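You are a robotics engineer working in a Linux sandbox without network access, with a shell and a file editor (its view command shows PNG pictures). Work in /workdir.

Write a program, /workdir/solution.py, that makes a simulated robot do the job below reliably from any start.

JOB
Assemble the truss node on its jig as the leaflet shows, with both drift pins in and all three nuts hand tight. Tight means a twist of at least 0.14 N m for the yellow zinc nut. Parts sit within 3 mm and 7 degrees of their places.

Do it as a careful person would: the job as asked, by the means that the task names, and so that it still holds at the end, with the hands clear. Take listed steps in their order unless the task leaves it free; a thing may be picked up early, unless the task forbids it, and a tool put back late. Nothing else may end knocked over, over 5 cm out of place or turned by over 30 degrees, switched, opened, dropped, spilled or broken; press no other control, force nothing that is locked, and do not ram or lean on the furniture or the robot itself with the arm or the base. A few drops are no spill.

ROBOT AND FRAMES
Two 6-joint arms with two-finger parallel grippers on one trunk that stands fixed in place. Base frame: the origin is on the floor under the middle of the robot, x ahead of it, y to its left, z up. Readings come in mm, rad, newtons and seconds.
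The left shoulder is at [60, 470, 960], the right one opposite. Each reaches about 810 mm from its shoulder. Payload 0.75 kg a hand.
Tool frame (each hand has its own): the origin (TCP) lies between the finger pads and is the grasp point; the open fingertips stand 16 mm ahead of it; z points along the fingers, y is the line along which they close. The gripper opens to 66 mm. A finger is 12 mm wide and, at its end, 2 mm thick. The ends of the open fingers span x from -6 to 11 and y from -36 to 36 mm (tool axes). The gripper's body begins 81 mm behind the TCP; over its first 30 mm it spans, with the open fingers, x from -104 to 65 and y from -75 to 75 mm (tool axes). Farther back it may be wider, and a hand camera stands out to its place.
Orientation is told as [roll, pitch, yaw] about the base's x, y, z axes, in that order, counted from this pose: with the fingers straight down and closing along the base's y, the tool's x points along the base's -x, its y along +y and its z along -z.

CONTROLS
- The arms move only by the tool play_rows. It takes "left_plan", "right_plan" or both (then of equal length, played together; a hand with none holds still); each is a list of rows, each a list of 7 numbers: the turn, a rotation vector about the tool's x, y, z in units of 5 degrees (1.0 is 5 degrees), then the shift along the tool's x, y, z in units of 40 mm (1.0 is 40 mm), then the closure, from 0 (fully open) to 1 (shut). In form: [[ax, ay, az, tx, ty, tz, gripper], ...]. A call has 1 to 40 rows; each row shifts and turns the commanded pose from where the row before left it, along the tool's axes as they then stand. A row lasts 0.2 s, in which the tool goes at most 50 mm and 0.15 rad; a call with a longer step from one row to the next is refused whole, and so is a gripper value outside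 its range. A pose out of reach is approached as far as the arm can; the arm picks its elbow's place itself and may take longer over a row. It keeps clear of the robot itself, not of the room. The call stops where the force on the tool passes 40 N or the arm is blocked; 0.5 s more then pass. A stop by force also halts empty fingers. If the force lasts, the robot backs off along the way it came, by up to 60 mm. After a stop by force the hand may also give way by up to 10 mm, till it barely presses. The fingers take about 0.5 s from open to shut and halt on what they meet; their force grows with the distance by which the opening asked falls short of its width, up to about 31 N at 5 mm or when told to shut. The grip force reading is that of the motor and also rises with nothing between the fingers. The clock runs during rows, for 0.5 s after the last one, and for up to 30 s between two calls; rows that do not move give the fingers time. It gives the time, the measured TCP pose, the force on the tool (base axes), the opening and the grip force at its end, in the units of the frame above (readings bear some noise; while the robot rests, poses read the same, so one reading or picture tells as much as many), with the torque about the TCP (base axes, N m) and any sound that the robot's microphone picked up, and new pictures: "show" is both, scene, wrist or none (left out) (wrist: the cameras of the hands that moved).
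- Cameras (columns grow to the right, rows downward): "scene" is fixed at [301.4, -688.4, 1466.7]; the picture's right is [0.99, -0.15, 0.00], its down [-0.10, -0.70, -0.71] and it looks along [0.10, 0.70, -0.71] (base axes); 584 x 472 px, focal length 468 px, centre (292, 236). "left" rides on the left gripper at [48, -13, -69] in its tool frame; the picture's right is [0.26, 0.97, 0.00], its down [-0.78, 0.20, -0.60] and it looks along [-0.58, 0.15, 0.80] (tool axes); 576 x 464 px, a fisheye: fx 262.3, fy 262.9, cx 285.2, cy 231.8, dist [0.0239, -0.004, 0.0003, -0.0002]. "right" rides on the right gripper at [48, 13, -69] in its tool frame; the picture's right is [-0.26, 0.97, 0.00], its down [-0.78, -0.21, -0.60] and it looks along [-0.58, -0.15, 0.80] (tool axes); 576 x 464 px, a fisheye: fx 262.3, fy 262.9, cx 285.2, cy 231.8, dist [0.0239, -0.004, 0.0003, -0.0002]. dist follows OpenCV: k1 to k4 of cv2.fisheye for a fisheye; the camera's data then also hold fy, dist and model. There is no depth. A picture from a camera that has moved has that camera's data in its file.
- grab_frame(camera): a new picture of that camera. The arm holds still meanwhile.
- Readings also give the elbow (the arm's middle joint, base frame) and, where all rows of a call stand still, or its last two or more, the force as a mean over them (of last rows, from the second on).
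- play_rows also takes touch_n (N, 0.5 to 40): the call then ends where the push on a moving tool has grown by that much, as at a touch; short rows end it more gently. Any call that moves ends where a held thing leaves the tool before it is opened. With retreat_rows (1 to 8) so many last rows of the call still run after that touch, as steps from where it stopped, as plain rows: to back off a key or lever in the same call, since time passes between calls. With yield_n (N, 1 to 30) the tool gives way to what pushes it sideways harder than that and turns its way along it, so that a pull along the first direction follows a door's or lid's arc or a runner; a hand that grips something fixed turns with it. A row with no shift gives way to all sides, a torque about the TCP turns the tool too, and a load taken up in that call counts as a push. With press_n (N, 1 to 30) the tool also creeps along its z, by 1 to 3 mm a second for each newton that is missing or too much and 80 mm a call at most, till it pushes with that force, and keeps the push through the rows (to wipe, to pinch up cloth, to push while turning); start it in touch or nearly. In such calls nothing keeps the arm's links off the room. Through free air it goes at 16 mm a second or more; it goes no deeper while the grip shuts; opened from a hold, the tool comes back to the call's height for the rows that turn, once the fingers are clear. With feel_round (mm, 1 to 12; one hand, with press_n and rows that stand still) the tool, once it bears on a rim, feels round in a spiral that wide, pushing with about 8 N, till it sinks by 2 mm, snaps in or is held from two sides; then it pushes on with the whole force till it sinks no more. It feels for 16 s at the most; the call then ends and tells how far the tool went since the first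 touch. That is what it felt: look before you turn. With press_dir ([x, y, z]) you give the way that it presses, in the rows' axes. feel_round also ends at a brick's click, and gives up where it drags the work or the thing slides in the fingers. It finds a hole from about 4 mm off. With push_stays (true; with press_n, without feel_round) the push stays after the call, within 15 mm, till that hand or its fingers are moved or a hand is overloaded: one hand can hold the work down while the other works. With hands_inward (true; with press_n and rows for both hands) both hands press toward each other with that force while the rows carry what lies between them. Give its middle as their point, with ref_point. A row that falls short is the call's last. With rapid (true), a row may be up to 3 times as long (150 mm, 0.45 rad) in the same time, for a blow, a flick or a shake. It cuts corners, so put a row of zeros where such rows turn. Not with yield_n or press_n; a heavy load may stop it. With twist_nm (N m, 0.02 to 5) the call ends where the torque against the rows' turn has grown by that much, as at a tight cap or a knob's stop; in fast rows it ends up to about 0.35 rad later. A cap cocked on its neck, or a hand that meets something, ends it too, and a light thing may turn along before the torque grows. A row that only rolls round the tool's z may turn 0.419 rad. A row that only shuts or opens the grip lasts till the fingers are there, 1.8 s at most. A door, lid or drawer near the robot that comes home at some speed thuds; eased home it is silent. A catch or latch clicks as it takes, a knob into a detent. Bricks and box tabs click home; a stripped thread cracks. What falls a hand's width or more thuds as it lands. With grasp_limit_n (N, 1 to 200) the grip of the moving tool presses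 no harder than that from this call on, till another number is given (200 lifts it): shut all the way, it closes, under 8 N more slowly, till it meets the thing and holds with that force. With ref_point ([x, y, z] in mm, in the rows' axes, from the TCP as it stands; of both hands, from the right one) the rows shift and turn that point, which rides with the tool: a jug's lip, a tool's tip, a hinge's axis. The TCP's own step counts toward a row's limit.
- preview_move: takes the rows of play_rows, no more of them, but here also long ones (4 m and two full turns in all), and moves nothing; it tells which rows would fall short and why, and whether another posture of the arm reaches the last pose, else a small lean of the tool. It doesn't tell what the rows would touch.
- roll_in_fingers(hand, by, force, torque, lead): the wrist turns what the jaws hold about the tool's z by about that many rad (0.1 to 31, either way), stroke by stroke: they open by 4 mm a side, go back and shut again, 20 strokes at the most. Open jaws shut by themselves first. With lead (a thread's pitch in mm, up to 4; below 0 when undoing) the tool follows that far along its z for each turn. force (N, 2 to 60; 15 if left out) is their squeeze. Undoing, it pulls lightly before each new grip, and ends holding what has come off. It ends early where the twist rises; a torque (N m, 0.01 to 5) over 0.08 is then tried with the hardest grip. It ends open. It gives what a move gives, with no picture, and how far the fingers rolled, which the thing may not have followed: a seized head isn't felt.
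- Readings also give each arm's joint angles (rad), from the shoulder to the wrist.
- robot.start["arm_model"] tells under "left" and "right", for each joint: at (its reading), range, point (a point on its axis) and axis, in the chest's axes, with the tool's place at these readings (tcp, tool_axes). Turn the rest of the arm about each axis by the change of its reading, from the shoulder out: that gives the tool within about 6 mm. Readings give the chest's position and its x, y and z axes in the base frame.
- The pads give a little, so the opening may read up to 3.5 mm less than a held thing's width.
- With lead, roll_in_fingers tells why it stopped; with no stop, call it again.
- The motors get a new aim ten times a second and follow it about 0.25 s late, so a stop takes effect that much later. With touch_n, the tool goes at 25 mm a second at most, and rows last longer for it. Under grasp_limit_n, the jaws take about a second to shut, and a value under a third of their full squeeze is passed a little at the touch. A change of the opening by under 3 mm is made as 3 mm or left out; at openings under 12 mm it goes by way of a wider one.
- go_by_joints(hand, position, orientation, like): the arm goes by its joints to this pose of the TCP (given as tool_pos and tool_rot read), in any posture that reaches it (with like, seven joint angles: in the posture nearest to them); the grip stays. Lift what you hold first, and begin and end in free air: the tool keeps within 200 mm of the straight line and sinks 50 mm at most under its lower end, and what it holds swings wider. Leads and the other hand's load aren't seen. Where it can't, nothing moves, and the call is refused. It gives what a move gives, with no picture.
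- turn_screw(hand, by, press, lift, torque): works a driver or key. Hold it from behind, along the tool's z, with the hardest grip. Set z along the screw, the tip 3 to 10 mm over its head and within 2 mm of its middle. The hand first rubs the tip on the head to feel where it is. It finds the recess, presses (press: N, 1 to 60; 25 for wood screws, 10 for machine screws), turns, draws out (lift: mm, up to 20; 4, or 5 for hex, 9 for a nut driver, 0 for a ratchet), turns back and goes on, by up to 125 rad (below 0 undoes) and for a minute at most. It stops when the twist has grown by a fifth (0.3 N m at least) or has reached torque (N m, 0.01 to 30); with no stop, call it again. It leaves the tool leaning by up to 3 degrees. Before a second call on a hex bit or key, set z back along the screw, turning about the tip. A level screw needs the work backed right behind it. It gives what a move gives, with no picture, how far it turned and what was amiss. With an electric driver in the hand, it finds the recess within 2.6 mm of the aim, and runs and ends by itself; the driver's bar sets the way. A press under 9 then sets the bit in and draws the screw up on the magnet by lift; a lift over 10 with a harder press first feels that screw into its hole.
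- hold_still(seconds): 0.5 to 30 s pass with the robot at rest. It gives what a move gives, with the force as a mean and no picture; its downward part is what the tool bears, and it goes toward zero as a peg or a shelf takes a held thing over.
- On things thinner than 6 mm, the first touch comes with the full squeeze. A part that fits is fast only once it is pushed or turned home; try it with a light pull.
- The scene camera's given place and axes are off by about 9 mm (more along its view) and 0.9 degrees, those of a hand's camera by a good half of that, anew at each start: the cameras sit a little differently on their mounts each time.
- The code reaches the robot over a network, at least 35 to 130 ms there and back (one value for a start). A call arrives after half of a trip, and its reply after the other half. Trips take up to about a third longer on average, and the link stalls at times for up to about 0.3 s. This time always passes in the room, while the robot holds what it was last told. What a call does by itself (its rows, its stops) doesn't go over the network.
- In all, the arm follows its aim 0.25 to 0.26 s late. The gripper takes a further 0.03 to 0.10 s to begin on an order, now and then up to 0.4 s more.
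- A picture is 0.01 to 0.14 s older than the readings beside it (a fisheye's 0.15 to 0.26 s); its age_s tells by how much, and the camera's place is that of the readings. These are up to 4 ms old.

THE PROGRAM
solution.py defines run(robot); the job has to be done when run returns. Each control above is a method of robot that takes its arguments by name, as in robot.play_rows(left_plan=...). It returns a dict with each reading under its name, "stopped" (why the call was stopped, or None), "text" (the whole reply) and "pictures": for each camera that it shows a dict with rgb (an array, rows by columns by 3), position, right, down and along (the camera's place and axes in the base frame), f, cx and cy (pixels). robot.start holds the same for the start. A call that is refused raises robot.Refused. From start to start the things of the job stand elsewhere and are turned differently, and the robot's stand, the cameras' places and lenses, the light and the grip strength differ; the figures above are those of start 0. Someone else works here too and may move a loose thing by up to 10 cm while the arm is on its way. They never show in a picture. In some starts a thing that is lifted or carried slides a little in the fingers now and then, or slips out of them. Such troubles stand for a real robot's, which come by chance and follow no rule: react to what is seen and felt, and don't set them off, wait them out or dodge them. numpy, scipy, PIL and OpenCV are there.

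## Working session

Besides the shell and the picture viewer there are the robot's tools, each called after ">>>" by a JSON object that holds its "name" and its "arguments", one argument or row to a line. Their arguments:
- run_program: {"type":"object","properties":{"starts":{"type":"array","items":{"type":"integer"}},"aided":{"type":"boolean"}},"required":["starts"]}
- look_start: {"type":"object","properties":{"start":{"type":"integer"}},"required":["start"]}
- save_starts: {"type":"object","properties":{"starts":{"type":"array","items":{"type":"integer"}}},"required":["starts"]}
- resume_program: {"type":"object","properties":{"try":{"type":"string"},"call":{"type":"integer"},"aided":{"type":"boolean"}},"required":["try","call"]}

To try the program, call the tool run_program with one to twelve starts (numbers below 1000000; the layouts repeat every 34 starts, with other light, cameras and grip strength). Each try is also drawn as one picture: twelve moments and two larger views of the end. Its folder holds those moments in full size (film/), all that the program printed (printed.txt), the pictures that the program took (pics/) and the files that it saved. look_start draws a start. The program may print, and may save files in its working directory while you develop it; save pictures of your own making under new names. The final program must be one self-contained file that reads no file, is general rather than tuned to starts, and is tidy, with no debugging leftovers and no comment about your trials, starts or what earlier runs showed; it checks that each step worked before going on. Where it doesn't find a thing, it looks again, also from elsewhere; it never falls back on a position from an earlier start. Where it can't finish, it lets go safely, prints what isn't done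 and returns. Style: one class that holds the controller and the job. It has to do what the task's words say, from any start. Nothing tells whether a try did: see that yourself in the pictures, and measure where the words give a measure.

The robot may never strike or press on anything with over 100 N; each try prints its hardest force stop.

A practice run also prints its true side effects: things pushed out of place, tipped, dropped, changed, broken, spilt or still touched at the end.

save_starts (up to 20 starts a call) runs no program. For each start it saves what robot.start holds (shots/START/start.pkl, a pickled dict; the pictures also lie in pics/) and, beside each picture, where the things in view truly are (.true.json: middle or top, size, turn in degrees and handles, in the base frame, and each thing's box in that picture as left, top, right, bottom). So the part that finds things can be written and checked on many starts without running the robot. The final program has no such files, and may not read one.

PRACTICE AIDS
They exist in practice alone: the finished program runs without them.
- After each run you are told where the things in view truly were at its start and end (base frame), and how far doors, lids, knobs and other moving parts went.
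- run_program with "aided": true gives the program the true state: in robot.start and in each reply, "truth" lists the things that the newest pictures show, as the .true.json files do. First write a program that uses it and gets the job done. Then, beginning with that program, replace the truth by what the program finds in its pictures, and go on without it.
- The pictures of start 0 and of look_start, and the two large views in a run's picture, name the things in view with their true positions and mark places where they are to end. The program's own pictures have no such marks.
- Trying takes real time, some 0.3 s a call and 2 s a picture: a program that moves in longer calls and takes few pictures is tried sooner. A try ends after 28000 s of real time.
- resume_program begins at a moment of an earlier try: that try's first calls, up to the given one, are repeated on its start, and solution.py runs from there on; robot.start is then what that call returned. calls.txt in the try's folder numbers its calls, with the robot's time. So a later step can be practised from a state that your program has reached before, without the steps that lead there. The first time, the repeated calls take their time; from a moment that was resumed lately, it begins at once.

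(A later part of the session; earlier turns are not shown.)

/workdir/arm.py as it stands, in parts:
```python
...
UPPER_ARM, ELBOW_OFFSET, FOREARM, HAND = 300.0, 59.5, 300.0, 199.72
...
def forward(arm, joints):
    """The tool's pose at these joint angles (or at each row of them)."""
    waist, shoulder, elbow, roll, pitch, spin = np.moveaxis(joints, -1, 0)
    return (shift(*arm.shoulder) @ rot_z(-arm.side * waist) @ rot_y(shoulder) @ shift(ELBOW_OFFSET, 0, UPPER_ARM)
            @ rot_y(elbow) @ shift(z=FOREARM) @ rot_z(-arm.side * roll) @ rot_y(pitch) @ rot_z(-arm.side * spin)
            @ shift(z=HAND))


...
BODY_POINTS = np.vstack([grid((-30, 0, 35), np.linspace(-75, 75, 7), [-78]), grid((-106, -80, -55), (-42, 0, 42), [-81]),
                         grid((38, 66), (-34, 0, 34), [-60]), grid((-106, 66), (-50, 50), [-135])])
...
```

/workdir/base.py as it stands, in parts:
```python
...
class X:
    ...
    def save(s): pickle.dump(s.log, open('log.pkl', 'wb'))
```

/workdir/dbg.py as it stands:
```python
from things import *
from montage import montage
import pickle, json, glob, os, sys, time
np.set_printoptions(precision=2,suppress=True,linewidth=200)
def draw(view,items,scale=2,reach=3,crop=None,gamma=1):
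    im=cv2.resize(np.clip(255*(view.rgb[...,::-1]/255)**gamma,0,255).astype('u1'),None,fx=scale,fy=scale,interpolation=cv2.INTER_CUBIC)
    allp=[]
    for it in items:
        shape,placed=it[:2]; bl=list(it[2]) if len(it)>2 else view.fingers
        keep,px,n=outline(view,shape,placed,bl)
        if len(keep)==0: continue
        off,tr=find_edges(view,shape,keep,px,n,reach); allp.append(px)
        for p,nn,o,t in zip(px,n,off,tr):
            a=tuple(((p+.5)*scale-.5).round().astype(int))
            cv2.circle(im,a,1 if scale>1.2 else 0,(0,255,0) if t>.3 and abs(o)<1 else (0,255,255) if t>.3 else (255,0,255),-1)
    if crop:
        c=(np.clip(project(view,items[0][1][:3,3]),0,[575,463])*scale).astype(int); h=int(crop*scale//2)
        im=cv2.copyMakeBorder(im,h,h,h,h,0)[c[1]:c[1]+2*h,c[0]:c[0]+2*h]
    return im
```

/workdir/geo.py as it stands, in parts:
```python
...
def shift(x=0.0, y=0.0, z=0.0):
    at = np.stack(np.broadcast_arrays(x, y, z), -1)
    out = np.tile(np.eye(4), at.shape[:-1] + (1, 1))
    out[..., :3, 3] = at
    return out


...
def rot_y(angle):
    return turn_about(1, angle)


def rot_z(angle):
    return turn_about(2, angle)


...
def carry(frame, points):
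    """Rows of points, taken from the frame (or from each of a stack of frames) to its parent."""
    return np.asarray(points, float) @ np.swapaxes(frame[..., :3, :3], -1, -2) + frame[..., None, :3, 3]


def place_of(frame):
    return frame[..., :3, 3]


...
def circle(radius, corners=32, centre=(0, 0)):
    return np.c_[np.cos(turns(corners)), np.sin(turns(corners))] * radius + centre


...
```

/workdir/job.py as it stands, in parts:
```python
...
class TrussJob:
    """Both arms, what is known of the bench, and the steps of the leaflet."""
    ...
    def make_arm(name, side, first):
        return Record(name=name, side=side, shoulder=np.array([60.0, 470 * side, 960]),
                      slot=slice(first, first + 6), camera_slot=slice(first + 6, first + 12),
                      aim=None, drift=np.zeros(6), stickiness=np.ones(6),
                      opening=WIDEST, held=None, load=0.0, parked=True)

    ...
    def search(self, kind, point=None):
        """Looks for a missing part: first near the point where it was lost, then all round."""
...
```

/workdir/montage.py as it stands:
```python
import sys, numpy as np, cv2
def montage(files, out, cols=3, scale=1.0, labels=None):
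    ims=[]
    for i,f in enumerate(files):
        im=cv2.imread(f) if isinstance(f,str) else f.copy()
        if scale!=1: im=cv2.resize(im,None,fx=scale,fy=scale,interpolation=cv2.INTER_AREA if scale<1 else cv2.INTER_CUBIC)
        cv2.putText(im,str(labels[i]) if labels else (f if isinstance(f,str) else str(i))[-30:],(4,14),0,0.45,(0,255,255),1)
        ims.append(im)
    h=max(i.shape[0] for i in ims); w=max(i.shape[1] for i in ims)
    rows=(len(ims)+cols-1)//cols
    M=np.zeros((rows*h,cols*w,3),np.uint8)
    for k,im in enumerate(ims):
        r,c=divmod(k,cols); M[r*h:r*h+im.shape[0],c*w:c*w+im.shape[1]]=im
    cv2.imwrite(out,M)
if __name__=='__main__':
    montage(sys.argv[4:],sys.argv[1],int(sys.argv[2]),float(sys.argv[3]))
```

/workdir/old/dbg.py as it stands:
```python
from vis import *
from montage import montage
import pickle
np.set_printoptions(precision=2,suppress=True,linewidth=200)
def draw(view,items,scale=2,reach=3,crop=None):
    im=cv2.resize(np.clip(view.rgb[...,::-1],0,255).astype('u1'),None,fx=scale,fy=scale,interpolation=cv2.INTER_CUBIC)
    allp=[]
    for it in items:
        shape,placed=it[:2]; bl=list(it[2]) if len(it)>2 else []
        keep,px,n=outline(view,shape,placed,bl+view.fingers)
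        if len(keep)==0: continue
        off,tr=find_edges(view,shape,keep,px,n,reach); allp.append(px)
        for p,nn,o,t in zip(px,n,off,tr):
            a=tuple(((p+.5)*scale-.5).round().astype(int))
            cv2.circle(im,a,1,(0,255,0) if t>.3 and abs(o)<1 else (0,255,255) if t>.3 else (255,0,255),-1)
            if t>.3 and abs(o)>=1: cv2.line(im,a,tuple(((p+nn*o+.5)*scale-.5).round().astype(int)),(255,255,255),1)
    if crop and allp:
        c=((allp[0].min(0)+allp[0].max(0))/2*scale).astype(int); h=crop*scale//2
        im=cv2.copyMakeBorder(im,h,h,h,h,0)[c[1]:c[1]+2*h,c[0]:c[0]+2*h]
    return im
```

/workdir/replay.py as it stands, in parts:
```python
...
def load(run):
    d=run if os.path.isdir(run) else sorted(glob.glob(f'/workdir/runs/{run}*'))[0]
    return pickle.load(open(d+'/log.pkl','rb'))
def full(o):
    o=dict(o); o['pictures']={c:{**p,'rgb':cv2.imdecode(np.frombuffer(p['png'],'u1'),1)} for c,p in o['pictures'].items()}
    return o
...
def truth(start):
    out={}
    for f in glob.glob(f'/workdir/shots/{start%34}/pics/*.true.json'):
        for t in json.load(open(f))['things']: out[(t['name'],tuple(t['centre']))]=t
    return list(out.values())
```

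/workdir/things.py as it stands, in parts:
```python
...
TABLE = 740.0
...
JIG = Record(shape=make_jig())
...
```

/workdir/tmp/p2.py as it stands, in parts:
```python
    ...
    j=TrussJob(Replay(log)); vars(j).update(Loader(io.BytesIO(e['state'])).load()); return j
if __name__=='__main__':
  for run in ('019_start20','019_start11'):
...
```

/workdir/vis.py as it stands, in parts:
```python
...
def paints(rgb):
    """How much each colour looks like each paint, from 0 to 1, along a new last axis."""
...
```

>>> {"name": "run_program", "arguments": {
  "starts": [0,1]
}}

```text
start 0: the program ran to its end; ended at 67 s after 526 calls; force stops 0; side effects: none; picture: runs/029_start0/film.png
truly, at the start (base frame, mm): long flat brace middle [318.0, 353.0, 765.0], turned -98.0 degrees; short flat brace middle [402.0, 341.0, 765.0], turned -98.0 degrees; tube strut middle [624.0, 260.0, 757.0], turned 4.0 degrees; drift pin middle [476.0, -295.0, 792.0], turned -95.0 degrees; drift pin middle [469.0, -374.0, 792.0], turned -95.0 degrees; large washer middle [393.0, -269.0, 759.0], turned -95.0 degrees; large washer middle [388.0, -327.0, 759.0], turned -95.0 degrees; large washer middle [383.0, -384.0, 759.0], turned -95.0 degrees; yellow zinc nut middle [495.0, -41.0, 757.0], turned -89.0 degrees; yellow zinc nut middle [626.0, -175.0, 745.0], turned -173.0 degrees; yellow zinc nut middle [529.0, -93.0, 757.0], turned 176.0 degrees; brace rest middle [402.0, 341.0, 750.0], turned -98.0 degrees; fixings holder middle [390.0, -327.0, 760.0], turned -95.0 degrees
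truly, at the end (base frame, mm): long flat brace middle [318.0, 353.0, 765.0], turned -98.0 degrees; short flat brace middle [402.0, 341.0, 765.0], turned -98.0 degrees; tube strut middle [624.0, 260.0, 757.0], turned 4.0 degrees; drift pin middle [476.0, -295.0, 792.0], turned -95.0 degrees; drift pin middle [469.0, -374.0, 792.0], turned -95.0 degrees; large washer middle [393.0, -269.0, 759.0], turned -95.0 degrees; large washer middle [388.0, -327.0, 759.0], turned -95.0 degrees; large washer middle [383.0, -384.0, 759.0], turned -95.0 degrees; yellow zinc nut middle [495.0, -41.0, 757.0], turned -89.0 degrees; yellow zinc nut middle [626.0, -175.0, 745.0], turned -173.0 degrees; yellow zinc nut middle [529.0, -93.0, 757.0], turned 176.0 degrees; brace rest middle [402.0, 341.0, 750.0], turned -98.0 degrees; fixings holder middle [390.0, -327.0, 760.0], turned -95.0 degrees

start 1: the program ran to its end; ended at 38 s after 526 calls; force stops 0; side effects: none; picture: runs/029_start1/film.png
truly, at the start (base frame, mm): long flat brace middle [394.0, 380.0, 765.0], turned -84.0 degrees; short flat brace middle [478.0, 389.0, 765.0], turned -84.0 degrees; tube strut middle [422.0, 248.0, 757.0], turned 89.0 degrees; drift pin middle [590.0, -222.0, 792.0], turned -90.0 degrees; drift pin middle [590.0, -302.0, 792.0], turned -90.0 degrees; large washer middle [505.0, -204.0, 759.0], turned -90.0 degrees; large washer middle [505.0, -262.0, 759.0], turned -90.0 degrees; large washer middle [505.0, -320.0, 759.0], turned -90.0 degrees; yellow zinc nut middle [576.0, -148.0, 757.0], turned 179.0 degrees; yellow zinc nut middle [334.0, -89.0, 745.0], turned 58.0 degrees; yellow zinc nut middle [381.0, -418.0, 745.0], turned 120.0 degrees; fixings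 holder middle [507.0, -262.0, 760.0], turned -90.0 degrees; brace rest middle [478.0, 389.0, 750.0], turned -84.0 degrees
truly, at the end (base frame, mm): long flat brace middle [394.0, 380.0, 765.0], turned -84.0 degrees; short flat brace middle [478.0, 389.0, 765.0], turned -84.0 degrees; tube strut middle [422.0, 248.0, 757.0], turned 89.0 degrees; drift pin middle [590.0, -222.0, 792.0], turned -90.0 degrees; drift pin middle [590.0, -302.0, 792.0], turned -90.0 degrees; large washer middle [505.0, -204.0, 759.0], turned -90.0 degrees; large washer middle [505.0, -262.0, 759.0], turned -90.0 degrees; large washer middle [505.0, -320.0, 759.0], turned -90.0 degrees; yellow zinc nut middle [576.0, -148.0, 757.0], turned 179.0 degrees; yellow zinc nut middle [334.0, -89.0, 745.0], turned 58.0 degrees; yellow zinc nut middle [381.0, -418.0, 745.0], turned 120.0 degrees; brace rest middle [478.0, 389.0, 750.0], turned -84.0 degrees; fixings holder middle [507.0, -262.0, 760.0], turned -90.0 degrees
```

```bash
cd /workdir && cat > tmp/pb.py <<'E'
from dbg import *
from job import *
import re, collections
D=[x for r in ('029_start0','029_start1') for x in pickle.load(open(f'runs/{r}/probe.pkl','rb'))]
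if __name__=='__main__':
    print(collections.Counter(re.sub(r'[-\d.]+','#',t)[:260] for *_,t in D).most_common(12))
E
python tmp/pb.py | sed 's/), (/\n/g'
```

```text
[('every row is in reach', 868
"left hand would fall short: row # (row #: the arm would meet the robot's body; short by # mm and # rad; no clear posture reaches the last pose from here; it does with the tool turned by [#, #, #] rad about the base axes)", 56
"right hand would fall short: row # (row #: the arm would meet the robot's body; short by # mm and # rad; no clear posture reaches the last pose from here; it does with the tool turned by [#, #, #] rad about the base axes)", 50
"left hand would fall short: row # (row #: the arm would meet the robot's body; short by # mm and # rad; no clear posture reaches the last pose from here)", 31
"right hand would fall short: row # (row #: the arm would meet the robot's body; short by # mm and # rad; no clear posture reaches the last pose from here)", 23
"left hand would fall short: row #, # (row #: the arm would meet the robot's body; short by # mm and # rad; no clear posture reaches the last pose from here)", 4
"left hand would fall short: row #, # (row #: the arm would meet the robot's body; short by # mm and # rad; no clear posture reaches the last pose from here; it does with the tool turned by [#, #, #] rad about the base axes)", 3
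"right hand would fall short: row #, # (row #: the arm would meet the robot's body; short by # mm and # rad; no clear posture reaches the last pose from here; it does with the tool turned by [#, #, #] rad about the base axes)", 2
"right hand would fall short: row #, # (row #: the arm would meet the robot's body; short by # mm and # rad; no clear posture reaches the last pose from here)", 2
"left hand would fall short: row # (row #: the arm would meet the robot's body; short by # mm and # rad; another posture of the arm reaches the last pose)", 1)]
```

```bash
cd /workdir && cat > tmp/pb2.py <<'E'
import sys; sys.path.append('tmp')
from pb import *
A={n:TrussJob.make_arm(n,s,0) for n,s in(('left',1),('right',-1))}
rows=[]
for n,q0,q,t in D:
    a=A[n]; T=forward(a,q); w=place_of(T)-HAND*T[:3,2]
    e=place_of(shift(*a.shoulder)@rot_z(-a.side*q[0])@rot_y(q[1])@shift(ELBOW_OFFSET,0,UPPER_ARM))
    m=re.search(r'short by ([\d.]+)',t)
    M=np.array([1,-a.side,1])
    rows.append((*(w*M),*(e*M),*(place_of(T)*M),float(m.group(1)) if m else 0,*q))
R=np.array(rows); np.save('tmp/R.npy',R); bad=R[:,9]>0
im=np.full((800,1500,3),255,'u1')
def pl(x,y,x0,y0,s,ox):
    for a,b,k in zip(x,y,bad): cv2.circle(im,(int(ox+(a-x0)*s),int(780-(b-y0)*s)),2,(0,0,255) if k else (0,160,0),-1)
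pl(R[:,0],R[:,1],0,-420,1,0); pl(R[:,0],R[:,2],0,800,2,500); pl(R[:,10],R[:,11],0.9,-0.5,400,1100)
for x in range(0,400,50): cv2.line(im,(x,0),(x,800),(200,200,200)); cv2.line(im,(500+2*x,0),(500+2*x,800),(200,200,200))
for y in range(-400,400,100): cv2.line(im,(0,780-y-420),(400,780-y-420),(200,200,200) if y else (0,0,0))
cv2.imwrite('tmp/o.png',im)
E
python tmp/pb2.py
```

```text
(no output)
```

View /workdir/tmp/o.png

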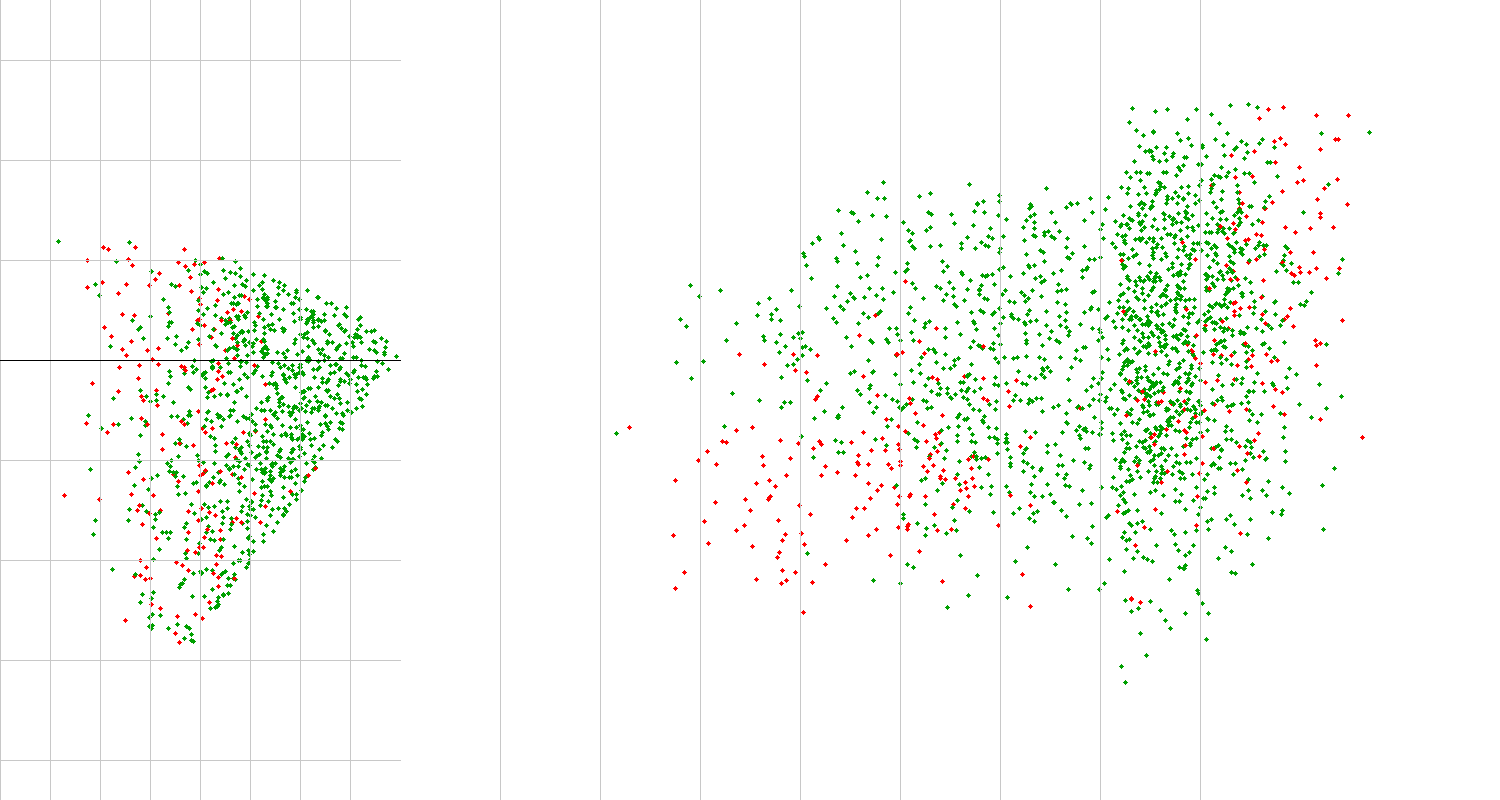

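```bash
cd /workdir && cat > tmp/pb3.py <<'E'
import sys; sys.path.append('tmp')
from pb import *
from scipy.optimize import differential_evolution
A={n:TrussJob.make_arm(n,s,0) for n,s in(('left',1),('right',-1))}
R=np.load('tmp/R.npy'); bad=R[:,9]>0
T=np.array([forward(A[n],q) for n,q0,q,t in D])
P=carry(T,np.vstack([BODY_POINTS,[[0,0,-200],[0,0,-160]]]))
def gap(p,X,Z): 
    a,b=p[...,0]-X,p[...,2]-Z
    return (np.hypot(np.maximum(a,0),np.maximum(b,0))+np.minimum(np.maximum(a,b),0))
best=[]
for X in range(40,220,10):
    for Z in range(800,1010,10):
        g=gap(P,X,Z).min(1)
        for m in (0,15,30,45,60,80): best.append((((g<m)!=bad).sum(),X,Z,m))
print(sorted(best)[:8], bad.sum())
def cost(v,ret=False):
    X,Z=v[:2]; c=v[2:].reshape(-1,4)
    g=(gap(carry(T,c[:,:3]),X,Z)-c[:,3]).min(1)
    if ret: return g
    return np.log1p(np.exp(np.clip(np.where(bad,g,-g)/3,-30,4))).sum()
r=differential_evolution(cost,[(40,200),(800,1000)]+[(-120,120),(-100,100),(-260,0),(0,90)]*4,maxiter=250,popsize=8,seed=1,tol=1e-4)
print(r.x[:2],r.x[2:].reshape(-1,4),r.fun); g=cost(r.x,1); print(((g<0)!=bad).sum(), np.sort(g[bad])[-12:], np.sort(g[~bad])[:8])
for i in np.argsort(-g*bad)[:6]: print(R[i].round(2),g[i])
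E
python tmp/pb3.py
```

```text
[(np.int64(77), 160, 810, 15), (np.int64(80), 140, 810, 30), (np.int64(81), 150, 800, 30), (np.int64(81), 170, 820, 0), (np.int64(82), 160, 820, 15), (np.int64(82), 170, 840, 0), (np.int64(82), 180, 820, 0), (np.int64(83), 130, 800, 45)] 172
[140.92 801.57] [[   3.14   33.5     0.     54.68]
 [   4.53   26.45  -81.38   89.36]
 [   1.62  -40.49  -50.59   75.02]
 [-117.64   10.35 -113.08   46.39]] 52.25287775866598
19 [-0.05  1.19  1.35  2.18  2.57  3.09  3.89  4.04  4.17  6.77  8.81 18.1 ] [-10.23  -4.68  -3.6   -3.39  -1.94  -0.56  -0.31  -0.12]
[ 160.82 -150.55  952.41  113.72 -299.79 1208.36  295.74 -199.7   813.6     4.      1.27    0.43    2.17   -1.07    0.96   -2.7 ] 18.097135111875502
[ 241.6  -117.37 1016.59  138.11 -318.33 1213.84  206.3  -147.99  822.42   11.      1.1     0.4     1.89    0.1     1.08    0.24] 8.809308554337036
[ 202.78 -258.01 1049.14   84.99 -432.89 1262.55  204.09 -257.14  849.43    6.      0.98   -0.05    2.41   -0.      0.77    1.69] 6.7731169242810125
[ 179.41  -83.99  957.95  121.34 -271.71 1184.63  270.73  -19.06  792.62   19.      1.27    0.55    1.88   -1.03    0.41    0.06] 4.171865779640683
[ 173.19 -114.24  919.86  125.72 -263.44 1175.76  300.58  -40.72  784.75   46.      1.26    0.59    2.     -1.79    0.53   -1.4 ] 4.037144716681553
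[ 209.97 -242.36 1019.41  106.91 -398.8  1253.72  204.43 -256.19  820.24   16.      0.99    0.09    2.38   -0.02    0.75    0.41] 3.8913336863746224
```

```bash
cd /workdir && python show.py 028_start63 0 60 -q | cut -c1-420 | head -24; echo; python show.py 028_start65 0 40 -q | cut -c1-420 | head -8; ls shots/29/pics shots/31/pics
```

```text
== tube strut call 0 index 0
   parts [('long brace', [474.0, 422.0, 765.0], np.float32(0.85)), ('short brace', [554.0, 394.0, 767.0], np.float32(0.8)), ('washer', [496.0, -335.0, 759.0], np.float32(0.74)), ('washer', [497.0, -277.0, 759.0], np.float32(0.7)), ('washer', [497.0, -219.0, 759.0], np.float32(0.77)), ('tube strut', [608.0, 225.0, 758.0], np.float32(0.71)), ('drift pin', [581.0, -318.0, 792.0], np.float32(0.94)), ('drift pin', [582.0,
   plan nut held False left cost 9.01 -> None [ -0.  150.   56.9] toolz [ 0.62 -0.17 -0.77] took 0.4
   jig v33 share 0.51 n 103 change [ 0.55 -0.04  0.42] [-0.01  0.04  0.04]
   inspect nut v33 share 0.64 n 42 change [-0.57  0.51  0.63] at [586.81  13.93 757.07] onjig [223.55 -14.31  16.99] yaw -52.3 lean 0.0
   noplan {'kind': 'nut'}
   mishap {}
== tube strut call 34 index 34
   noplan {'kind': 'nut'}
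   mishap {}
== tube strut call 34 index 34
   jig v37 share 0.62 n 375 change [-0.15  0.05  0.01] [ 0.02 -0.04 -0.05]
   jig v40 share 0.65 n 316 change [ 0.12 -0.15  0.08] [0.01 0.03 0.01]
   parts [('long brace', [474.0, 422.0, 765.0], np.float32(0.85)), ('short brace', [554.0, 394.0, 767.0], np.float32(0.8)), ('washer', [496.0, -335.0, 759.0], np.float32(0.74)), ('washer', [497.0, -277.0, 759.0], np.float32(0.7)), ('washer', [497.0, -219.0, 759.0], np.float32(0.77)), ('tube strut', [607.0, 226.0, 758.0], np.float32(0.71)), ('drift pin', [581.0, -318.0, 792.0], np.float32(0.94)), ('drift pin', [582.0,
   noplan {'kind': 'nut'}
   mishap {}
== tube strut call 40 index 40
   jig v43 share 0.64 n 388 change [-0.08  0.11 -0.12] [ 0.   -0.02 -0.03]
   jig v46 share 0.68 n 322 change [ 0.15 -0.08  0.16] [0.   0.03 0.01]
   parts [('long brace', [474.0, 422.0, 765.0], np.float32(0.85)), ('short brace', [554.0, 394.0, 767.0], np.float32(0.8)), ('washer', [496.0, -335.0, 759.0], np.float32(0.74)), ('washer', [497.0, -277.0, 759.0], np.float32(0.7)), ('washer', [497.0, -219.0, 759.0], np.float32(0.77)), ('tube strut', [607.0, 226.0, 758.0], np.float32(0.71)), ('drift pin', [581.0, -318.0, 792.0], np.float32(0.94)), ('drift pin', [582.0,
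   noplan {'kind': 'nut'}
   mishap {}
== tube strut call 46 index 46
   jig v49 share 0.63 n 366 change [-0.15  0.23 -0.2 ] [-0.01 -0.02 -0.03]

== tube strut call 0 index 0
   parts [('long brace', [358.0, 361.0, 764.0], np.float32(0.93)), ('short brace', [442.0, 364.0, 765.0], np.float32(0.77)), ('washer', [593.0, -266.0, 760.0], np.float32(0.66)), ('washer', [604.0, -323.0, 759.0], np.float32(0.64)), ('washer', [581.0, -209.0, 760.0], np.float32(0.67)), ('tube strut', [552.0, 466.0, 764.0], np.float32(0.73)), ('drift pin', [683.0, -289.0, 794.0], np.float32(1.0)), ('drift pin', [716.0
   jig v31 share 0.74 n 600 change [-0.61 -0.16  0.36] [-0.02 -0.02  0.05]
   jig v34 share 0.73 n 462 change [ 0.1   0.05 -0.27] [ 0.02 -0.   -0.07]
   jig v37 share 0.81 n 96 change [ 0.06  0.04 -0.85] [-0.06 -0.05 -0.03]
   jig v40 share 0.71 n 167 change [ 0.79 -0.31  0.48] [ 0.05  0.13 -0.01]
   parts [('long brace', [358.0, 361.0, 764.0], np.float32(0.93)), ('short brace', [442.0, 364.0, 765.0], np.float32(0.77)), ('washer', [593.0, -266.0, 759.0], np.float32(0.66)), ('washer', [604.0, -323.0, 759.0], np.float32(0.64)), ('washer', [582.0, -209.0, 760.0], np.float32(0.67)), ('tube strut', [552.0, 466.0, 764.0], np.float32(0.73)), ('drift pin', [683.0, -289.0, 794.0], np.float32(1.0)), ('drift pin', [716.0
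shots/29/pics:
000_left.json
000_left.png
000_left.true.json
000_right.json
000_right.png
000_right.true.json
000_scene.json
000_scene.png
000_scene.true.json

shots/31/pics:
000_left.json
000_left.png
000_left.true.json
000_right.json
000_right.png
000_right.true.json
000_scene.json
000_scene.png
000_scene.true.json
```

```bash
cd /workdir && python views.py 028_start63 33 40 -s=1.3 && cp tmp/o.png tmp/o1.png && python views.py 028_start65 31 34 -s=1.3 && python -c "
import cv2,numpy as np
cv2.imwrite('tmp/o.png',np.vstack([cv2.imread('tmp/o1.png'),cv2.imread('tmp/o.png')]))"
```

```text
(no output)
```

View /workdir/tmp/o.png

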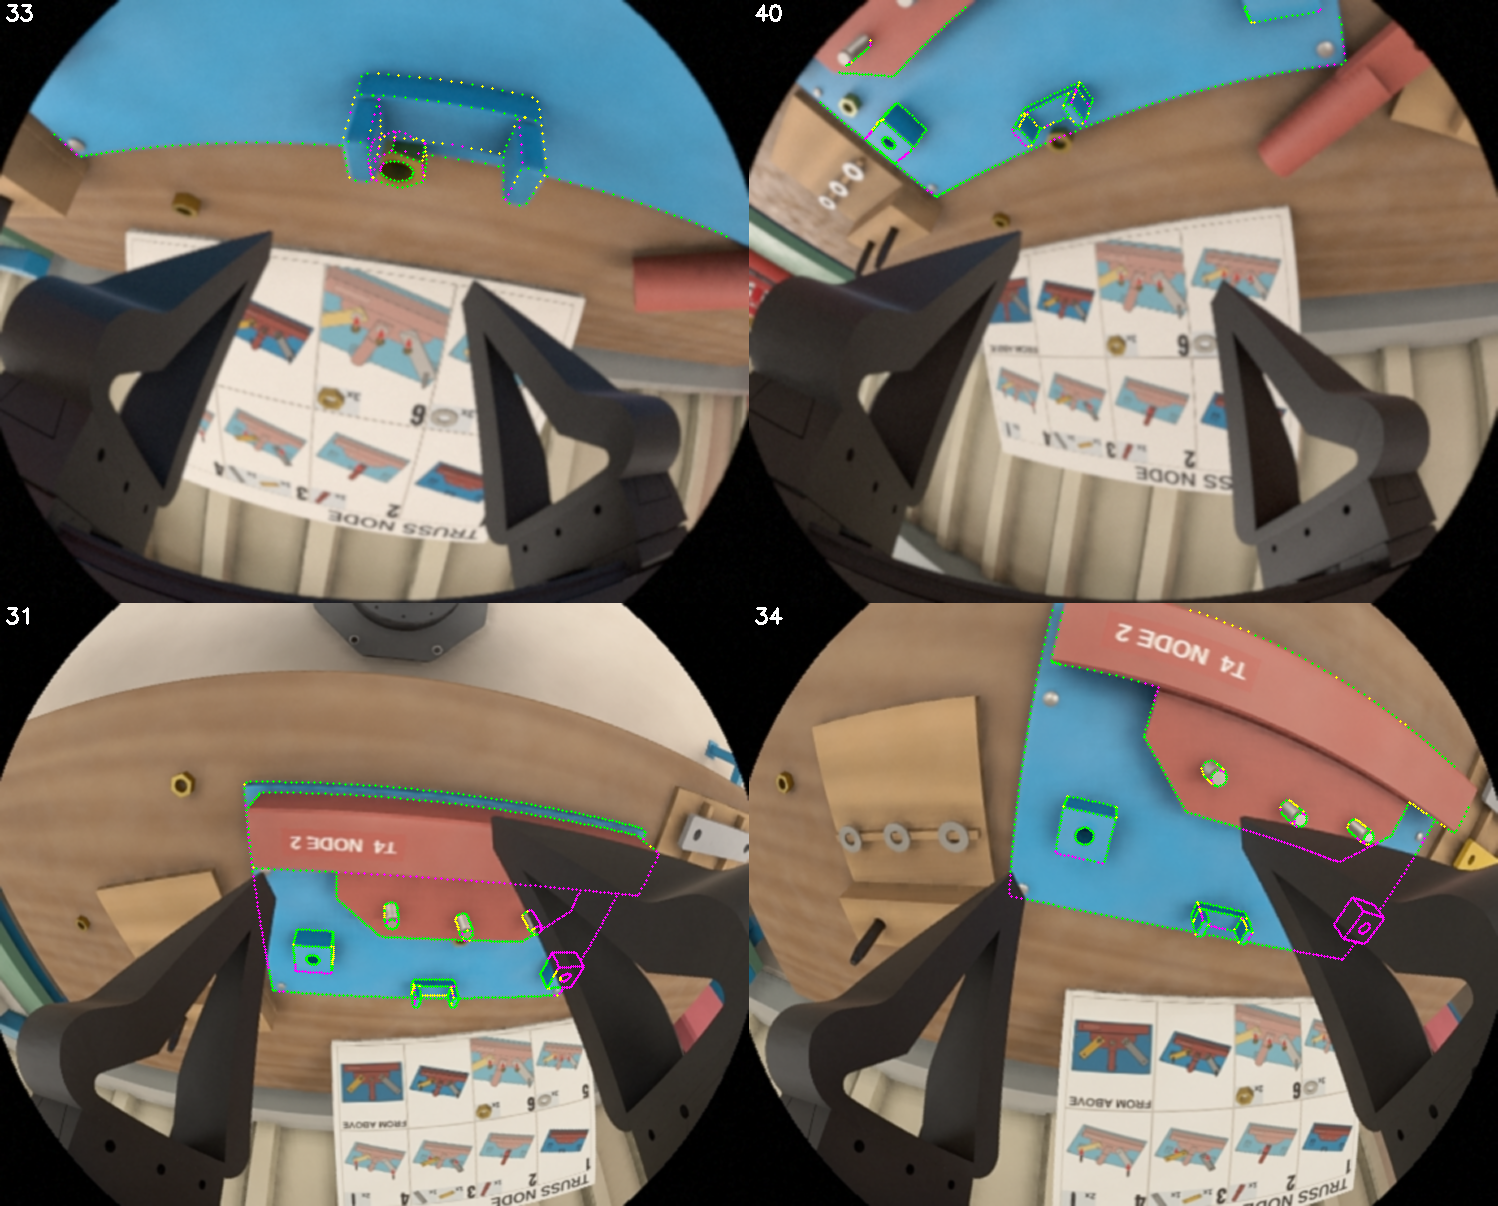

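```bash
cd /workdir && python - <<'E'
import json
print(json.dumps(json.load(open('shots/31/pics/000_scene.true.json')))[:1500])
E
ls tmp | tr '\n' ' '
```

```text
{"time_s": 0.0, "things": [{"name": "long flat brace", "centre": [360.0, 355.0, 765.0], "size": [170.0, 40.0, 8.0], "yaw": -88.0, "tilt": 0, "foot_top_z": [761.0, 769.0], "box": [81, 225, 166, 255]}, {"name": "short flat brace", "centre": [445.0, 359.0, 765.0], "size": [140.0, 40.0, 8.0], "yaw": -88.0, "tilt": 0, "foot_top_z": [761.0, 769.0], "box": [97, 187, 167, 215]}, {"name": "tube strut", "centre": [555.0, 459.0, 765.0], "size": [40.0, 160.0, 34.0], "yaw": 174.0, "tilt": 0, "foot_top_z": [748.0, 782.0], "box": [59, 124, 136, 161]}, {"name": "drift pin", "centre": [665.0, -217.0, 792.0], "size": [13.0, 13.0, 85.0], "yaw": -79.0, "tilt": 0, "foot_top_z": [750.0, 835.0], "box": [417, 137, 429, 151]}, {"name": "drift pin", "centre": [680.0, -296.0, 792.0], "size": [13.0, 13.0, 85.0], "yaw": -79.0, "tilt": 0, "foot_top_z": [750.0, 835.0], "box": [455, 137, 468, 151]}, {"name": "large washer", "centre": [578.0, -215.0, 759.0], "size": [28.0, 28.0, 3.0], "yaw": -79.0, "tilt": 0, "foot_top_z": [758.0, 761.0], "box": [405, 183, 419, 196]}, {"name": "large washer", "centre": [589.0, -272.0, 759.0], "size": [28.0, 28.0, 3.0], "yaw": -79.0, "tilt": 0, "foot_top_z": [758.0, 761.0], "box": [433, 183, 446, 196]}, {"name": "large washer", "centre": [600.0, -329.0, 759.0], "size": [28.0, 28.0, 3.0], "yaw": -79.0, "tilt": 0, "foot_top_z": [758.0, 761.0], "box": [460, 183, 473, 196]}, {"name": "yellow zinc nut", "centre": [379.0, -224.0, 745.0], "size": [19.0, 22.0, 10.0], "yaw": -164.0, "
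R.npy V7.pkl a.png a1.py a2.py b.png b1.py b2.py bm.py cal0.py e.py e1.py e2.py e3.py err1.py f1.py f2.py f3.py f4.py fing1.pkl fing2.pkl fk.py fk2.py fm0.py fm1.py fm2.py fr.py h1.py h2.py hm.py ix j.py j11.pkl j14.pkl j15.pkl j16.pkl j25.pkl j26.pkl j27.pkl j28.pkl j29.pkl j31.pkl j4.pkl j7.pkl jig1.pkl jig2.pkl jig3.pkl jm.py jm2.py jm3.py jp.py k1.py m.png m0.png m1.png m2.png m3.png o.png o1 o1.png o2 p1.py p2.py p3.py p4.py pb.py pb2.py pb3.py probe.py resume.py s1.py s2.py s3.py s4.py s5.py s6.py sv_010_start14.pkl sv_010_start15.pkl sv_010_start16.pkl sv_010_start25.pkl sv_010_start26.pkl sv_010_start27.pkl sv_010_start28.pkl sv_010_start29.pkl sv_010_start31.pkl sv_010_start4.pkl sv_010_start7.pkl t1.py tm.py v1.py views11.pkl views28.pkl w1.py wm.py x1.py 
```

```bash
cd /workdir && cat > tmp/l1.py <<'E'
"""jig position of each layout from the scene picture -> tmp/jigs.pkl; nuts on the jig"""
from replay import *
out={}
for n in range(34):
    s=pickle.load(open(f'shots/{n}/start.pkl','rb')); p=s['pictures']['scene']
    m=paints(p['rgb'].astype('f4')); ax=np.array([p['right'],p['down'],p['along']])
    def sc(x,y):
        P=carry(shift(x,y,TABLE),JIG.probe.points); c=(P-p['position'])@ax.T; px=(c[:,:2]/c[:,2:]*p['f']+(p['cx'],p['cy'])).round().astype(int).clip(0,(583,471))
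        return m[px[:,1],px[:,0],JIG.probe.paint]@JIG.probe.weight
    b=max((sc(x,y),x,y) for x in (310,360,410,460) for y in range(-170,181,50)); out[n]=b[1:]
    T=truth(n); nuts=[t for t in T if 'nut' in t['name']]
    print(n,b[1:],round(b[0],1),[(int(t['centre'][0]-b[1]),int(t['centre'][1]-b[2]),int(t['centre'][2]-740),t['tilt']) for t in nuts], len(T))
pickle.dump(out,open('tmp/jigs.pkl','wb'))
E
python tmp/l1.py
```

```text
0 (360, -20) 0.8 [(135, -21, 17, 0), (266, -155, 5, 0), (169, -73, 17, 0)] 13
1 (410, 30) 0.6 [(166, -178, 17, 0), (-76, -119, 5, 0), (-29, -448, 5, 0)] 13
2 (410, -70) 0.4 [(254, -89, 5, 0), (-62, -50, 5, 0), (-69, -116, 5, 0)] 12
3 (360, 80) 0.5 [(-69, -390, 5, 0), (-24, -357, 5, 0), (-67, -339, 5, 0)] 12
4 (360, 80) 0.6 [(105, -266, 15, 0), (13, -458, 5, 0), (-81, -104, 5, 0)] 12
5 (360, -20) 0.6 [(167, -191, 17, 0), (358, -339, 5, 0), (152, -496, 5, 0)] 13
6 (410, -20) 0.6 [(234, -292, 5, 0), (-20, -475, 5, 0), (10, -179, 17, 0)] 13
7 (410, -70) 0.6 [(127, 28, 17, 0), (73, -404, 5, 0), (-54, -194, 15, 0)] 13
8 (360, 30) 0.3 [(-63, -337, 15, 0), (193, -319, 5, 0), (222, -157, 5, 0)] 13
9 (360, 80) 0.6 [(376, -370, 5, 0), (-67, -39, 5, 0), (81, -449, 5, 0)] 13
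10 (360, -120) 0.5 [(113, -107, 17, 0), (266, -346, 5, 0), (280, -60, 5, 0)] 13
11 (410, 130) 0.8 [(-78, -48, 5, 0), (217, -429, 5, 0), (-42, -249, 5, 0)] 13
12 (410, -20) 0.5 [(-68, -25, 5, 0), (150, -51, 17, 0), (343, -396, 5, 0)] 13
13 (360, 80) 0.5 [(246, -476, 5, 0), (-13, -460, 5, 0), (-69, -349, 5, 0)] 14
14 (460, 80) 0.6 [(37, -118, 17, 0), (-134, -200, 5, 0), (-121, -124, 5, 0)] 12
15 (410, -120) 0.7 [(143, -28, 17, 0), (122, -416, 5, 0), (-78, -149, 5, 0)] 13
16 (360, 80) 0.6 [(259, 50, 5, 0), (185, -72, 17, 0), (-30, -328, 5, 0)] 13
17 (410, -20) 0.6 [(197, -56, 5, 0), (-110, -365, 5, 0), (-57, -233, 5, 0)] 14
18 (360, 130) 0.7 [(34, -227, 5, 0), (330, -350, 5, 0), (-56, -209, 5, 0)] 13
19 (360, 80) 0.6 [(42, -194, 17, 0), (45, -280, 15, 0), (128, -179, 17, 0)] 12
20 (360, -20) 0.6 [(258, -159, 5, 0), (136, -209, 5, 0), (10, -388, 15, 0)] 13
21 (360, 30) 0.6 [(34, -432, 5, 0), (-72, -138, 5, 0), (83, -301, 15, 0)] 13
22 (410, 30) 0.6 [(165, -174, 17, 0), (316, -416, 5, 0), (-64, -189, 5, 0)] 12
23 (310, 30) 0.5 [(268, -155, 5, 0), (18, -385, 5, 0), (-10, -303, 5, 0)] 13
24 (360, 30) 0.7 [(-79, -256, 5, 0), (206, -171, 17, 0), (-78, -146, 5, 0)] 12
25 (410, 30) 0.9 [(52, -318, 15, 0), (152, 5, 17, 0), (-71, -249, 5, 0)] 11
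26 (360, -20) 0.7 [(210, -457, 5, 0), (312, -151, 5, 0)] 13
27 (360, 130) 0.4 [(-39, -244, 10, 39), (278, -400, 5, 0), (140, -509, 5, 0)] 13
28 (360, -120) 0.9 [(298, -52, 5, 0), (285, -167, 5, 0), (-47, -86, 9, 90)] 13
29 (360, -20) 0.6 [(224, 35, 17, 0), (297, -109, 5, 0), (87, -108, 17, 0)] 12
30 (360, 30) 0.7 [(303, -234, 5, 0), (189, -58, 17, 0), (-60, -339, 5, 0)] 14
31 (460, 30) 0.4 [(-81, -254, 5, 0), (64, 12, 17, 0), (95, -463, 5, 0)] 12
32 (410, -70) 0.7 [(-53, -229, 5, 0), (-77, -288, 5, 0), (-35, -330, 5, 0)] 13
33 (310, 30) 0.6 [(38, -171, 17, 0), (286, -96, 5, 0), (290, -237, 5, 0)] 13
```

```bash
cd /workdir && cat runs/028_start61/printed.txt | uniq -c | cut -c1-150; python show.py 028_start61 120 185 | cut -c1-200 | grep -v "   jig" | head -70
```

```text
      1 the drift pin isn't where it was
      8 the fingers missed the drift pin
      3 the drift pin isn't where it was
      1 no way was found to handle the drift pin
      1 the drift pin isn't where it was
      4 the fingers missed the drift pin
      1 the drift pin isn't where it was
     13 the fingers missed the drift pin
      1 Not done: right drift pin, middle washer, left washer, right washer, middle nut, left nut, right nut
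   held short brace v120 share 0.87 n 131 change [ 0.03 -0.02  0.01] [-0.12 -0.07  0.07] w 39.6
   enter {'ok': True, 'misses': 0}
   go place miss [ 0.76 -0.    1.69] turn [0.06 0.03 0.01] z 790.3
   go place miss [ 0.79 -0.12  1.6 ] turn [ 0.04 -0.05 -0.07] z 790.3
   go let_go miss [-0.61 -0.72  1.43] turn [0.25 0.14 0.23] z 833.8
   inspect short brace v126 share 1.00 n 129 change [0.49 0.3  0.65] at [463.01 -25.19 780.67] onjig [ 103.02 -102.22   40.65] yaw -44.9 lean 0.3
== left drift pin call 126 index 126
   plan drift pin held False right cost 4.05 -> None [   0.  -110.    58.3] toolz [ 0.23  0.45 -0.87] took 3.9
   plan drift pin held False right cost 4.05 -> None [   0.  -110.    58.3] toolz [ 0.47 -0.18 -0.87] took 3.7
   plan drift pin held False right cost 4.05 -> None [   0.  -110.    58.3] toolz [ 0.23  0.45 -0.87] took 3.4
   inspect drift pin v131 share 0.87 n 58 change [-1.58 -2.2   1.12] at [ 526.13 -210.41  793.22] onjig [ 167.08 -287.15   53.29] yaw -161.1 lean 0.1
   plan drift pin held False right cost 4.07 -> None [   0.  -110.    58.3] toolz [ 0.22  0.45 -0.87] took 2.2
   go pick miss [0.53 0.52 1.28] turn [ 0.29 -0.11 -0.26] z 841.7
   go settle miss [-0.02 -0.24 -0.04] turn [-0.23 -0.02 -0.25] z 831.7
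   go pick miss [0.48 0.15 0.25] turn [-0.1  -0.17 -0.11] z 819.7
   go lift miss [-1.1  -0.26 -2.72] turn [-0.23  0.45  0.04] z 869.6
   held drift pin v137 share 0.79 n 72 change [ 1.65  0.59 -0.1 ] [ 0.37 -1.99  0.37] w 11.8
   plan drift pin held True right cost 3.65 -> None [   0.  -110.    58.3] toolz [-0. -0.  1.] took 1.1
   held drift pin v140 share 0.86 n 77 change [-0.05  0.05 -0.75] [0.05 0.03 0.15] w 11.8
   go place miss [ 0.83  1.82 68.94] turn [-0.    0.02 -0.28] z 806.5
   go place miss [ 1.34  4.67 78.82] turn [ 0.44  0.12 -0.71] z 799.0
   go place miss [ 0.94  5.17 79.45] turn [ 0.59 -0.1  -0.69] z 799.0
   go let_go miss [ 1.01  8.97 85.59] turn [ 0.15  0.37 -0.35] z 923.6
== left drift pin call 146 index 146
   plan drift pin held False left cost 0.78 -> left drift pin [159.1 159.1  54.5] toolz [ 0.87 -0.   -0.5 ] took 0.3
   plan drift pin held False right cost 4.07 -> None [   0.  -150.    58.3] toolz [ 0.47 -0.18 -0.87] took 2.5
   plan drift pin held False left cost 0.78 -> left drift pin [159.1 159.1  54.5] toolz [ 0.87 -0.   -0.5 ] took 0.3
   inspect drift pin v151 share 0.01 n 1 change [0. 0. 0.] at [359.91 -32.57 798.27] onjig [   0.  -110.    58.3] yaw -90.0 lean 90.0
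   mishap {}
== left drift pin call 151 index 151
   parts [('long brace', [474.0, 190.0, 780.0], np.float32(0.71)), ('short brace', [463.0, -25.0, 781.0], np.float32(0.83)), ('washer', [444.0, -184.0, 759.0], np.float32(0.72)), ('washer', [440.0, -2
   plan drift pin held False right cost 4.05 -> None [   0.  -110.    58.3] toolz [ 0.47 -0.18 -0.87] took 4.0
   plan drift pin held False left cost 0.06 -> left drift pin [159.1 159.1  54.5] toolz [ 0.22 -0.26 -0.94] took 0.4
   plan drift pin held False left cost 0.06 -> left drift pin [159.1 159.1  54.5] toolz [ 0.22 -0.26 -0.94] took 0.4
   inspect drift pin v160 share 0.65 n 50 change [-2.64  1.89 -2.3 ] at [444.45 -44.56 790.03] onjig [  84.59 -121.52   50.07] yaw 66.8 lean 6.9
   plan drift pin held False left cost 0.43 -> left drift pin [159.1 159.1  54.5] toolz [ 0.27 -0.19 -0.94] took 0.2
   go pick miss [ 1.84 -2.05  3.21] turn [ 0.08 -0.66  0.09] z 833.3
   go settle miss [0.05 0.83 0.77] turn [-0.14  0.07  0.15] z 823.3
   go pick miss [-0.96  0.36 -0.37] turn [-0.14  0.09  0.14] z 811.3
   mishap {}
   go lift miss [-0.53  1.44 -0.48] turn [-0.1   0.01 -0.31] z 841.5
== left drift pin call 166 index 166
   plan drift pin held False right cost 4.05 -> None [   0.  -110.    58.3] toolz [ 0.47 -0.18 -0.87] took 3.7
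   plan drift pin held False left cost 0.09 -> left drift pin [159.1 159.1  54.5] toolz [ 0.36 -0.32 -0.88] took 0.4
   plan drift pin held False left cost 0.09 -> left drift pin [159.1 159.1  54.5] toolz [ 0.36 -0.32 -0.88] took 0.4
   inspect drift pin v169 share 0.61 n 47 change [-2.28  0.74 -0.  ] at [442.17 -43.82 790.03] onjig [  82.3  -120.79   50.07] yaw 68.0 lean 9.9
   plan drift pin held False left cost 0.23 -> left drift pin [159.1 159.1  54.5] toolz [ 0.4  -0.28 -0.87] took 0.2
   go pick miss [-0.18  1.69 -1.03] turn [-0.02  0.31  0.01] z 833.1
   go settle miss [-0.89 -0.55  0.82] turn [-0.08 -0.22  0.03] z 823.1
   go pick miss [ 0.17 -0.48 -0.36] turn [ 0.19 -0.32  0.21] z 811.1
   mishap {}
   go lift miss [ 0.33 -0.82  2.09] turn [ 0.08 -0.2   0.03] z 843.6
== left drift pin call 175 index 175
   plan drift pin held False right cost 4.05 -> None [  -0.  -110.    58.3] toolz [ 0.47 -0.18 -0.87] took 4.2
   plan drift pin held False left cost 0.13 -> left drift pin [159.1 159.1  54.5] toolz [ 0.29 -0.35 -0.89] took 0.4
   plan drift pin held False left cost 0.13 -> left drift pin [159.1 159.1  54.5] toolz [ 0.29 -0.35 -0.89] took 0.4
   inspect drift pin v178 share 0.53 n 40 change [2.7  1.49 0.67] at [444.88 -42.32 790.7 ] onjig [  85.   -119.29   50.74] yaw 67.3 lean 6.1
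   plan drift pin held False left cost 0.30 -> left drift pin [159.1 159.1  54.5] toolz [ 0.2  -0.37 -0.91] took 0.3
   go pick miss [-0.64  0.34 -1.54] turn [-0.22  0.03  0.1 ] z 834.0
   go settle miss [ 0.03 -0.01  0.51] turn [0.05 0.17 0.09] z 824.0
   go pick miss [ 0.19  0.5  -1.89] turn [0.16 0.25 0.05] z 812.0
   mishap {}
   go lift miss [-0.06 -1.24  1.64] turn [ 0.26 -0.22  0.28] z 843.1
== left drift pin call 184 index 184
   plan drift pin held False right cost 4.05 -> None [  -0.  -110.    58.3] toolz [ 0.47 -0.18 -0.87] took 4.0
   plan drift pin held False left cost 0.08 -> left drift pin [159.1 159.1  54.5] toolz [ 0.31 -0.3  -0.9 ] took 0.4
   plan drift pin held False left cost 0.08 -> left drift pin [159.1 159.1  54.5] toolz [ 0.31 -0.3  -0.9 ] took 0.4
```

```bash
cd /workdir && python show.py 028_start61 150 160 -v | cut -c1-160 | grep -v "   parts"; python views.py 028_start61 154 157 160 169 -s=1.2
```

```text
150 play_rows travel/follow/follow/play 30 t 314.5 left [337.1, -27.8, 848.1] w 65.5 F [-0.1, 0.8, 1.6] 
   jig v151 share 0.62 n 291 change [ 0.09 -0.36  0.31] [ 0.08 -0.11  0.01]
   inspect drift pin v151 share 0.01 n 1 change [0. 0. 0.] at [359.91 -32.57 798.27] onjig [   0.  -110.    58.3] yaw -90.0 lean 90.0
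   mishap {}
== left drift pin call 151 index 151
152 go_by_joints search/look_near/travel/set_aim 0 t 315.6 left [337.1, -27.9, 848.0] w 65.5 F [-0.6, 3.8, 1.7] 
153 play_rows travel/follow/follow/play 23 t 320.9 left [302.4, -25.1, 947.5] w 65.5 F [1.2, -2.1, -2.6] 
   jig v154 share 0.70 n 328 change [-0.01 -0.15  0.01] [0.04 0.01 0.04]
155 go_by_joints search/look_near/travel/set_aim 0 t 321.9 left [302.5, -24.9, 948.7] w 65.5 F [1.4, -2.1, -1.3] 
156 play_rows travel/follow/follow/play 7 t 323.9 left [387.6, 25.9, 947.6] w 65.5 F [-1.1, 2.6, 0.3] 
   jig v157 share 0.65 n 329 change [ 0.09 -0.16  0.19] [ 0.    0.02 -0.01]
   plan drift pin held False right cost 4.05 -> None [   0.  -110.    58.3] toolz [ 0.47 -0.18 -0.87] took 4.0
   plan drift pin held False left cost 0.06 -> left drift pin [159.1 159.1  54.5] toolz [ 0.22 -0.26 -0.94] took 0.4
   plan drift pin held False left cost 0.06 -> left drift pin [159.1 159.1  54.5] toolz [ 0.22 -0.26 -0.94] took 0.4
158 go_by_joints attempt/pick/travel/set_aim 0 t 330.7 left [387.5, 25.9, 947.0] w 65.5 F [-3.0, 5.2, -0.9] 
159 play_rows travel/follow/follow/play 8 t 332.9 left [449.5, -41.3, 856.5] w 65.5 F [-7.6, 8.8, 0.7] 
   jig v160 share 0.74 n 187 change [-0.07  0.09 -0.08] [-0.03 -0.02  0.02]
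   inspect drift pin v160 share 0.65 n 50 change [-2.64  1.89 -2.3 ] at [444.45 -44.56 790.03] onjig [  84.59 -121.52   50.07] yaw 66.8 lean 6.9
   plan drift pin held False left cost 0.43 -> left drift pin [159.1 159.1  54.5] toolz [ 0.27 -0.19 -0.94] took 0.2
```

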